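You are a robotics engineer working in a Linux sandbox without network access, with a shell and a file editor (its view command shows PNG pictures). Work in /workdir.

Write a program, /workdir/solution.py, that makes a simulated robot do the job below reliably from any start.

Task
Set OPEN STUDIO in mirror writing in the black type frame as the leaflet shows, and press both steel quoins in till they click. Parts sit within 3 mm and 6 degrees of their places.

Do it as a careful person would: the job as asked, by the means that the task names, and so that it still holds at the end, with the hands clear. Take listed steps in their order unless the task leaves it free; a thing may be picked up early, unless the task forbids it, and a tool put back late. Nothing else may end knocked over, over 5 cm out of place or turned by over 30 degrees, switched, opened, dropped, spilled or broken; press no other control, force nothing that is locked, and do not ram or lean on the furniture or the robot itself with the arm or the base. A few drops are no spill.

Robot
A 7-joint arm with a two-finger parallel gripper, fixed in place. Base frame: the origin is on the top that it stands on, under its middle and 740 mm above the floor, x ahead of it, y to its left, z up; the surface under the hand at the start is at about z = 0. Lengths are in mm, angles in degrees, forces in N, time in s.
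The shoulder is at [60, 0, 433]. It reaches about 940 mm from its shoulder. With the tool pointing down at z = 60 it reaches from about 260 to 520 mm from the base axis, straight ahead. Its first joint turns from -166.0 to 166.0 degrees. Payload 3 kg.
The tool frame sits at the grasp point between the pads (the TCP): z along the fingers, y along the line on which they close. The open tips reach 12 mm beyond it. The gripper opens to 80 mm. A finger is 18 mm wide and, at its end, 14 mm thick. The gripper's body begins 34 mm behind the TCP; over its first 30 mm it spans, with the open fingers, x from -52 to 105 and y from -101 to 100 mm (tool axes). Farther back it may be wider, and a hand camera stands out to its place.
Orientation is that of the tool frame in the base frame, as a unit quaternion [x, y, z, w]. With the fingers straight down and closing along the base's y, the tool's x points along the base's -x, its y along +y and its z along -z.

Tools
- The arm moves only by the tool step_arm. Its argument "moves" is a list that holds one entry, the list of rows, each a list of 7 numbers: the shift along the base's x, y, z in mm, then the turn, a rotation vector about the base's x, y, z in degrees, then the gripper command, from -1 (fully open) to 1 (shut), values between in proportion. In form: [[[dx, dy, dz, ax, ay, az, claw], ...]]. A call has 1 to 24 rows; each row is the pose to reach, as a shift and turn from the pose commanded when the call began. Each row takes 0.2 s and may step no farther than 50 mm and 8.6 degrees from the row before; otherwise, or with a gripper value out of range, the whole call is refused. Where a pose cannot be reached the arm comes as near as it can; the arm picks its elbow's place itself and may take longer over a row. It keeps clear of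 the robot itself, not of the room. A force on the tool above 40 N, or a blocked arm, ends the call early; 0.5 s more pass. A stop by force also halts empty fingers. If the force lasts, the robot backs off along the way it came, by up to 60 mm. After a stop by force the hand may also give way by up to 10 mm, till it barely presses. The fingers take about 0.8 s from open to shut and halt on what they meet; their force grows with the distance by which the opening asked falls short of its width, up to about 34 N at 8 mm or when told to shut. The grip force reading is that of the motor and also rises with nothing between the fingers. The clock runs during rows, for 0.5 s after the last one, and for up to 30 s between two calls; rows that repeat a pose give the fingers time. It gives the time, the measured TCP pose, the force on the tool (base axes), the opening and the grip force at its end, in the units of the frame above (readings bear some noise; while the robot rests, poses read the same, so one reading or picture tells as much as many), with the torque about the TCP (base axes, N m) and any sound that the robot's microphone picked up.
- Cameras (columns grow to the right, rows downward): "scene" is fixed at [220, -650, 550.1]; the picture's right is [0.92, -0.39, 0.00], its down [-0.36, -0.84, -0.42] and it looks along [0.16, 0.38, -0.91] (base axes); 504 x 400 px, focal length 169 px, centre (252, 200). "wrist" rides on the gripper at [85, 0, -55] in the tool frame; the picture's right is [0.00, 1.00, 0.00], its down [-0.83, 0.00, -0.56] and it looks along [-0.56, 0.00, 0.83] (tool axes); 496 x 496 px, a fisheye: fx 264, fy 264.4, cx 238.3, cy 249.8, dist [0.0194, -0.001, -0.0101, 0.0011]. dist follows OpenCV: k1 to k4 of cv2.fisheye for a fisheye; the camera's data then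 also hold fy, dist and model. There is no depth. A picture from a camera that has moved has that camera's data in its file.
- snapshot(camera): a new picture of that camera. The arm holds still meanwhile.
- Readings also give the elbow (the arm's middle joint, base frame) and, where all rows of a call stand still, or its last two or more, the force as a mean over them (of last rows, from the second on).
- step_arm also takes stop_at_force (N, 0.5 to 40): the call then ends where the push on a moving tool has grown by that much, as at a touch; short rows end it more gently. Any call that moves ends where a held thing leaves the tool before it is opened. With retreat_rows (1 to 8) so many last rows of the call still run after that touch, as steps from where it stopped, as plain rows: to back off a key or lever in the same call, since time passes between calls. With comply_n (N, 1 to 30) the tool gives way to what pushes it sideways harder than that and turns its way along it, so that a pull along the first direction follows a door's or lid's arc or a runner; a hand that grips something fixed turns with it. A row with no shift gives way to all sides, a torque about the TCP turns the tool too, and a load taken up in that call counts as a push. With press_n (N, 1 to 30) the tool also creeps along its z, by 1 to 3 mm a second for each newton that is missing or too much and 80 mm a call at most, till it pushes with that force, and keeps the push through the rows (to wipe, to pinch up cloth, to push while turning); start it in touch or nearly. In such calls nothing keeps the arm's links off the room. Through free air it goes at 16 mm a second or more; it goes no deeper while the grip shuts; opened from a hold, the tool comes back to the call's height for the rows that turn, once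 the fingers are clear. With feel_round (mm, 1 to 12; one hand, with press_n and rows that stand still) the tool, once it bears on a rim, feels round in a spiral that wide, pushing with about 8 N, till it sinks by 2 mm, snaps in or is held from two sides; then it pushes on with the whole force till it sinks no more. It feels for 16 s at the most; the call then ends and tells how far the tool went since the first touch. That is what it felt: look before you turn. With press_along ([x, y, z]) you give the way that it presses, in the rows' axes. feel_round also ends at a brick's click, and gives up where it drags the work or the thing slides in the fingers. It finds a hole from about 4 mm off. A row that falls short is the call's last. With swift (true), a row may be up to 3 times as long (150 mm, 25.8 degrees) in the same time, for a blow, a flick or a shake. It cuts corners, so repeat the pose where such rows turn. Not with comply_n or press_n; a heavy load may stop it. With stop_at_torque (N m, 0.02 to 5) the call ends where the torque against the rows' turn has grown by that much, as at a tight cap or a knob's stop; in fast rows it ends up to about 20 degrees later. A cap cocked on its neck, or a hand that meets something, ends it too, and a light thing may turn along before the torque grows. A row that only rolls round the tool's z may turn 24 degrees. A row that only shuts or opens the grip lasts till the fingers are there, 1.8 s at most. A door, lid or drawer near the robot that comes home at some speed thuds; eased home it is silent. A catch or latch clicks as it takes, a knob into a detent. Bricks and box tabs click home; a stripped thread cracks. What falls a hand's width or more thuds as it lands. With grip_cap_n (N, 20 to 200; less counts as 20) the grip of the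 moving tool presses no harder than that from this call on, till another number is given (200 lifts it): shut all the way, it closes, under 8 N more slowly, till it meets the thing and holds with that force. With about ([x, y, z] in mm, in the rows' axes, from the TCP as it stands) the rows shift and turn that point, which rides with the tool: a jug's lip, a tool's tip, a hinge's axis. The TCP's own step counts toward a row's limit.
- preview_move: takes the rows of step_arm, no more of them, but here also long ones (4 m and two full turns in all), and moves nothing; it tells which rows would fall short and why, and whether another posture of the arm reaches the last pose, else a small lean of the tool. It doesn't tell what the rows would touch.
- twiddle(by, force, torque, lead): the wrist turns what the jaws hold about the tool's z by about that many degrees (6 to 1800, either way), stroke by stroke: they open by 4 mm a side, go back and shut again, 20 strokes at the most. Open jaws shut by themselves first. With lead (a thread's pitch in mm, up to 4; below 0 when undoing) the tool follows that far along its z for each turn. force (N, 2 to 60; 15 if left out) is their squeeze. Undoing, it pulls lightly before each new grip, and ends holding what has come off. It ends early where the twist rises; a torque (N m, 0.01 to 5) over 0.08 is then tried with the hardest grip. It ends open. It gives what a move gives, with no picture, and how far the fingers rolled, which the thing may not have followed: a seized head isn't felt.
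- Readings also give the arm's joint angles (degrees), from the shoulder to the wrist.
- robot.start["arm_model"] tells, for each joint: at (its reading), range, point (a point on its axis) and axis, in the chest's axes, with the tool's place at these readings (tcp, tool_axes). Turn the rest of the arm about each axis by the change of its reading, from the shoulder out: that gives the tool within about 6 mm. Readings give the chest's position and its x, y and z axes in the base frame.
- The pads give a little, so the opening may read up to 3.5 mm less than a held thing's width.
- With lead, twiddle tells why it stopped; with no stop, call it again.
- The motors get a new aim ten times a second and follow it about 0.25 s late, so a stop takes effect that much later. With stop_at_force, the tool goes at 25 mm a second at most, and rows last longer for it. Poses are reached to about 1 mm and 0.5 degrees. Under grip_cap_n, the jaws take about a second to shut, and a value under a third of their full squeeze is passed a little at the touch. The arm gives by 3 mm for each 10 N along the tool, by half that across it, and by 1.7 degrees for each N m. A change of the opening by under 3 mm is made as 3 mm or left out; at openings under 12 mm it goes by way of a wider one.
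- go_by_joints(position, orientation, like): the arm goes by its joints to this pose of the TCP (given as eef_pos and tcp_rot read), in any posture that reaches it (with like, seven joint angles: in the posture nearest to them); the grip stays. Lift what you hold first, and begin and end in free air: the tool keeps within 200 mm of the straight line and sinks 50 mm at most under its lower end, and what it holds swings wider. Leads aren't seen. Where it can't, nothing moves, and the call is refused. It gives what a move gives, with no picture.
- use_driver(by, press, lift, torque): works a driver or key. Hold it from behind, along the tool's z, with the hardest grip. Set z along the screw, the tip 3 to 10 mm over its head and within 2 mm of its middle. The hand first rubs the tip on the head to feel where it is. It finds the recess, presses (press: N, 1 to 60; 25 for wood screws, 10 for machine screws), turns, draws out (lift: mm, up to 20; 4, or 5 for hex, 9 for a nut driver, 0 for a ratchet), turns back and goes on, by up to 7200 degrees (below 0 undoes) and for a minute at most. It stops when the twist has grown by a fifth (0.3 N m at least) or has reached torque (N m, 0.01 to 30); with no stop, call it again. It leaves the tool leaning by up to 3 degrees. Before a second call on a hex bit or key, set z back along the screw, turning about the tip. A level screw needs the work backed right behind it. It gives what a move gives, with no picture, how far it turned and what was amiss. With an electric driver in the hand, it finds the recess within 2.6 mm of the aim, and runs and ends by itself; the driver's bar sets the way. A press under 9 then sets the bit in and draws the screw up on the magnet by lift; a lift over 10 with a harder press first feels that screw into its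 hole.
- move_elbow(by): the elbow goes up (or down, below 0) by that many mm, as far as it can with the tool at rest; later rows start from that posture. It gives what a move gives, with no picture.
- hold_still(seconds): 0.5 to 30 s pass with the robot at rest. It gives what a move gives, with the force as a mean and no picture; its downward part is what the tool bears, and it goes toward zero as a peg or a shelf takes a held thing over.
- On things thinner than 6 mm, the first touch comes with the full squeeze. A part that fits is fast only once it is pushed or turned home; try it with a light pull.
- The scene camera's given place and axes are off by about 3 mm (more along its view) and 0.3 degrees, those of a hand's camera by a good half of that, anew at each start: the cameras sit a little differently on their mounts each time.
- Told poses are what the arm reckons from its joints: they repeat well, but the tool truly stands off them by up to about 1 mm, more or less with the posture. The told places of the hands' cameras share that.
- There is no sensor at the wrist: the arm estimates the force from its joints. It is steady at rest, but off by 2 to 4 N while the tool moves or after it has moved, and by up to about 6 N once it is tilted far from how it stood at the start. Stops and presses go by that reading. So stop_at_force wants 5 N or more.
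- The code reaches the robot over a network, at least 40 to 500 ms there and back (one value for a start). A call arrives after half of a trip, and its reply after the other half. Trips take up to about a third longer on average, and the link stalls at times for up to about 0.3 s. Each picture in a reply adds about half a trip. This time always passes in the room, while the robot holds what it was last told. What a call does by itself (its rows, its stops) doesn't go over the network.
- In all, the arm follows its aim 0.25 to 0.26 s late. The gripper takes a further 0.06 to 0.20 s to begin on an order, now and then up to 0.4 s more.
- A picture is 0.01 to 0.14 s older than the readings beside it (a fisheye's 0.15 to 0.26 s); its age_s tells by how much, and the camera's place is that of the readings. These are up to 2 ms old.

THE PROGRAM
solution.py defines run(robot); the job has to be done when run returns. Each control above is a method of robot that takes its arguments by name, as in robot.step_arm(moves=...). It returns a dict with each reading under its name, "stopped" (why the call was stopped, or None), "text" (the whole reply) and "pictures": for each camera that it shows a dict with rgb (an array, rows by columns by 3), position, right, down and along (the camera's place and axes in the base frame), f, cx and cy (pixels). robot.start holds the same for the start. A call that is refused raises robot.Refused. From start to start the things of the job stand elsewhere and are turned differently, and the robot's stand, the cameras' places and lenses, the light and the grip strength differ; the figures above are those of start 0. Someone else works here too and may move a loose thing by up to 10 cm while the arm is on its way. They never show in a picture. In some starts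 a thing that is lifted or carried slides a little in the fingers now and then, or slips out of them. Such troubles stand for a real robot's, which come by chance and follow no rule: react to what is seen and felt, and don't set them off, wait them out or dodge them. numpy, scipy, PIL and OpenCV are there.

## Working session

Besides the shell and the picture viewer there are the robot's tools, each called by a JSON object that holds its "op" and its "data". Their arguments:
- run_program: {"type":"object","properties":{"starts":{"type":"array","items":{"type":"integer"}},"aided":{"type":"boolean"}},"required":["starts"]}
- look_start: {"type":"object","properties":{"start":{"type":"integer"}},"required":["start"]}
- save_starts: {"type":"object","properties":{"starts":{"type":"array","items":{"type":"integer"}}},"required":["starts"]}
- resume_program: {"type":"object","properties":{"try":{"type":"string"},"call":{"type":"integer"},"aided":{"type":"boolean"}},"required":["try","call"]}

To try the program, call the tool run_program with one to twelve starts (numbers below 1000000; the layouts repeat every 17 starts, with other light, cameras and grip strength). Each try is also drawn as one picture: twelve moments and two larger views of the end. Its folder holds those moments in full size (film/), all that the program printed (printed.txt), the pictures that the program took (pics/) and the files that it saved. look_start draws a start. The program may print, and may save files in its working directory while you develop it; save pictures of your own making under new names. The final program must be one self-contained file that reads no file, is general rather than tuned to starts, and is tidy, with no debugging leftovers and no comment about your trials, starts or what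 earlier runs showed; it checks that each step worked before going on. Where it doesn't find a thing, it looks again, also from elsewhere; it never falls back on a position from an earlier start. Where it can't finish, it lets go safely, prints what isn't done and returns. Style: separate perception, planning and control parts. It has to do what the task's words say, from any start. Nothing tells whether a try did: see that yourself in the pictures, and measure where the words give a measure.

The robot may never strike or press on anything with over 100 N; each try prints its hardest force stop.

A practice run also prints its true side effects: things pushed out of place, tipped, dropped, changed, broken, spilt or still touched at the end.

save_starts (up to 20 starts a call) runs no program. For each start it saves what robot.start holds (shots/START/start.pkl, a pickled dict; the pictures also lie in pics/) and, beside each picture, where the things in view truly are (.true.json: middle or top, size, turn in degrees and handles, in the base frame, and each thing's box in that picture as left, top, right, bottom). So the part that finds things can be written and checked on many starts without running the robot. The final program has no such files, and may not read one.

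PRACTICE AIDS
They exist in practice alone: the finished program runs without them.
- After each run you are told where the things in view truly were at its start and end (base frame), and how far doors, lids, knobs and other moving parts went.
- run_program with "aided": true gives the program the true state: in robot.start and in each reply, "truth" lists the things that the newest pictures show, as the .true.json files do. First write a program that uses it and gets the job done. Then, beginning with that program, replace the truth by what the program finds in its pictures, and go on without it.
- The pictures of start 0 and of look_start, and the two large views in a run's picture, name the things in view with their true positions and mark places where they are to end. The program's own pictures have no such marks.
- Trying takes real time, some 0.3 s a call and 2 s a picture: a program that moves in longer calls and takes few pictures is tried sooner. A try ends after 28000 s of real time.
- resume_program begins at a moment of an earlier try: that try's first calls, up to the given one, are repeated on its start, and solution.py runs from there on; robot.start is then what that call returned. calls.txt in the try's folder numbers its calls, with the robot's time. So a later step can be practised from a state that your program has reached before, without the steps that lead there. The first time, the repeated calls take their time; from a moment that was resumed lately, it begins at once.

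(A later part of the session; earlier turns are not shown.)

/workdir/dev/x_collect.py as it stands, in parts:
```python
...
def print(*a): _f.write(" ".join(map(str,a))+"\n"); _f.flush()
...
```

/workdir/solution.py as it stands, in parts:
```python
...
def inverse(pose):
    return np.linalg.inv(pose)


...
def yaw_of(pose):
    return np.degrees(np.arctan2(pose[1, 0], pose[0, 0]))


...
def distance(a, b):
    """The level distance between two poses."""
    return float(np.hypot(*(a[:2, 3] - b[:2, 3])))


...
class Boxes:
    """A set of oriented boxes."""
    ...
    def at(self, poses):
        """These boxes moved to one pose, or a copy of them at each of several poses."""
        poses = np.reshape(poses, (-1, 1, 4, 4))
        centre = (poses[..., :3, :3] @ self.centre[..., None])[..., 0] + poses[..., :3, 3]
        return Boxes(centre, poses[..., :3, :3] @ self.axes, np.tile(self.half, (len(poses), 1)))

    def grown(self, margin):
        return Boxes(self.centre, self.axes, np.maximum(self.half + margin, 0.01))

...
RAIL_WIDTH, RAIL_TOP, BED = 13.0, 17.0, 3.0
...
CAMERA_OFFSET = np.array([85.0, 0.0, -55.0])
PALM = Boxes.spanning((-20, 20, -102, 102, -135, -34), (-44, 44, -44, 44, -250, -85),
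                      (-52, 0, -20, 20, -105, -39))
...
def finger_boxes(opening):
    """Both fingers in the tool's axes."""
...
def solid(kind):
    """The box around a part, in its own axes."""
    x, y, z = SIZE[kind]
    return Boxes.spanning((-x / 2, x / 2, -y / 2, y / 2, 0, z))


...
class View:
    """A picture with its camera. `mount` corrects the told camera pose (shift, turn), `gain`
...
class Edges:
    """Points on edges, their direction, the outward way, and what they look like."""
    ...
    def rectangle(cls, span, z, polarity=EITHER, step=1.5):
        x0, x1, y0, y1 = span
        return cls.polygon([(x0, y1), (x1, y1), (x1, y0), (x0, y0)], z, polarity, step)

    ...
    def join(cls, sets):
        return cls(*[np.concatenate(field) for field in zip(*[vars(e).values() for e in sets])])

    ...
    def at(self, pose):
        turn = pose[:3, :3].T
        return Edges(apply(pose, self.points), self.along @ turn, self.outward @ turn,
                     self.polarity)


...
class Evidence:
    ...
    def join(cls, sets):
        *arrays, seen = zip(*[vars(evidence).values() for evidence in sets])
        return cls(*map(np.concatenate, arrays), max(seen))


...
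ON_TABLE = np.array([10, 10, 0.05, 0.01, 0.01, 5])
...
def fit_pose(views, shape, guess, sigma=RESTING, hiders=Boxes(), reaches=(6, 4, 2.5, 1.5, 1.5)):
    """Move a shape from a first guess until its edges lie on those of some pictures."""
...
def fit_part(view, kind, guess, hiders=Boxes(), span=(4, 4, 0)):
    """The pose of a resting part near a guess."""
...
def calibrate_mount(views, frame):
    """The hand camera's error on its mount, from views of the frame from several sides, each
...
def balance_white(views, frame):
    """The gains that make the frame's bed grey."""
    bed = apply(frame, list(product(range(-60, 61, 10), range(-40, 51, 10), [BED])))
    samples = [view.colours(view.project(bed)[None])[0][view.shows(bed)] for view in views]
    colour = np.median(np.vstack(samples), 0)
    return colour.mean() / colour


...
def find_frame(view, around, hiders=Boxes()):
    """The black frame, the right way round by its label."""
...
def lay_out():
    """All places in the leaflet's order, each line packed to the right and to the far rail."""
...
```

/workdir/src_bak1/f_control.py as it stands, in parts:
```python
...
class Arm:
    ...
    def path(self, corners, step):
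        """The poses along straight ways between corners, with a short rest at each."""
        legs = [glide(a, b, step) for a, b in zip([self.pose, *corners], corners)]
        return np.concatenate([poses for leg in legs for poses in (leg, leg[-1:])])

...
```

```bash
cd /workdir && cat > dev/endmeas.py <<'E'
import sys,glob,json
sys.path.insert(0,'/workdir')
from solution import *
from PIL import Image
def load(f):
    p=json.load(open(f[:-4]+'.json')); p={k:(np.array(v) if k in('position','right','down','along') else v) for k,v in p.items()}
    p['rgb']=np.array(Image.open(f).convert('RGB')); return p
def hand(p):
    cam=np.eye(4); cam[:3,:3]=np.column_stack([p[k] for k in('right','down','along')]); cam[:3,3]=p['position']
    T=np.eye(4); T[:3,:3]=np.column_stack([(0,1,0),(-.828,0,-.561),(-.561,0,.828)]); T[:3,3]=CAMERA_OFFSET
    return (PALM+finger_boxes(80)).grown(1.5).at(cam@inverse(T))
def aimed(p):
    return p['position']+p['along']*(-p['position'][2]/p['along'][2])
for s in range(830,842):
    fs=sorted(glob.glob(f'/workdir/runs/068_start{s}/pics/*wrist.png'))
    ps=[load(f) for f in fs[1:9]]
    high=[i for i,p in enumerate(ps) if p['position'][2]>330][-1]
    cal=ps[high+1:high+5]
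    centre=np.mean([p['position'] for p in cal],0)
    fr=find_frame(View(ps[high],hand=hand(ps[high])),centre).pose
    views=[View(p,hand=hand(p)) for p in cal]
    mount,fr,sup=calibrate_mount(views,fr)
    gain=balance_white(views,fr)
    p=load(fs[-1]); v=View(p,mount,hand(p),gain)
    def rim(eye): return Edges.join([Edges.rectangle((-93,93,-81.7,81.7),RAIL_TOP)]) 
    places=lay_out()
    full=Boxes()
    for pl in places: full=full+solid(pl.kind).at(fr@pl.home)
    fit=fit_pose([v],frame_shape,fr,ON_TABLE,full,(10,6,4,2.5,1.5,1.5))
    F=fit.pose; out=[]
    for pl in places:
        hid=Boxes()
        for q in places:
            if q is not pl: hid=hid+solid(q.kind).grown(-1).at(F@q.home)
        f=fit_part(v,pl.kind,F@pl.home,hid)
        e=inverse(F@pl.home)@f.pose
        out.append((pl.kind,e[0,3]+pl.play/2,e[1,3],yaw_of(e),f.support))
    w=max(out,key=lambda o:np.hypot(o[1],o[2])); t=max(out,key=lambda o:abs(o[3]))
    print(s,'cal %.2f frame %.2f moved %.1f |'%(sup,fit.support,distance(F,fr)),'worst shift %s (%.1f,%.1f) | worst turn %s %.1f | least support %.2f'%(w[0],w[1],w[2],t[0],t[3],min(o[4] for o in out)),
          '| quoins',['(%.1f,%.1f)'%o[1:3] for o in out[-2:]])
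E
python3 dev/endmeas.py
```

```text
830 cal 0.80 frame 1.00 moved 1.5 | worst shift O (1.4,-0.3) | worst turn leaf -0.5 | least support 0.89 | quoins ['(0.2,-0.9)', '(-0.1,-1.1)']
831 cal 0.72 frame 0.83 moved 0.3 | worst shift O (1.2,-0.2) | worst turn O -0.5 | least support 0.65 | quoins ['(0.3,-0.8)', '(0.2,-0.8)']
832 cal 0.82 frame 1.00 moved 1.2 | worst shift O (1.4,-0.3) | worst turn E -0.6 | least support 0.82 | quoins ['(-0.0,-1.0)', '(0.0,-0.7)']
833 cal 0.91 frame 1.00 moved 0.4 | worst shift leaf (1.2,0.1) | worst turn O 0.6 | least support 0.67 | quoins ['(0.2,-0.9)', '(0.2,-1.0)']
834 cal 0.91 frame 0.97 moved 1.3 | worst shift quoin (-0.1,-1.0) | worst turn P 0.3 | least support 0.73 | quoins ['(0.1,-0.7)', '(-0.1,-1.0)']
835 cal 0.88 frame 0.92 moved 1.9 | worst shift wide spacer (0.3,-1.7) | worst turn O -0.6 | least support 0.72 | quoins ['(0.2,-0.7)', '(-0.3,-0.9)']
836 cal 0.85 frame 1.00 moved 1.0 | worst shift O (1.2,-0.5) | worst turn S -0.3 | least support 0.73 | quoins ['(0.4,-0.5)', '(0.0,-0.9)']
837 cal 0.91 frame 0.91 moved 2.0 | worst shift wide spacer (-0.0,-1.8) | worst turn quoin 0.8 | least support 0.82 | quoins ['(0.1,-0.4)', '(-0.2,-0.7)']
838 cal 0.89 frame 1.00 moved 2.0 | worst shift O (1.2,-0.4) | worst turn O -0.8 | least support 0.83 | quoins ['(0.1,-0.5)', '(0.0,-0.8)']
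839 cal 0.92 frame 0.98 moved 0.6 | worst shift wide spacer (0.5,-1.5) | worst turn T -0.4 | least support 0.74 | quoins ['(0.3,-0.7)', '(-0.2,-0.7)']
840 cal 0.82 frame 1.00 moved 0.6 | worst shift leaf (1.1,0.1) | worst turn O 0.6 | least support 0.72 | quoins ['(0.1,-0.9)', '(-0.0,-1.1)']
841 cal 0.86 frame 1.00 moved 1.5 | worst shift wide spacer (1.5,-0.4) | worst turn O -0.7 | least support 0.77 | quoins ['(0.2,-0.8)', '(0.1,-0.9)']
```

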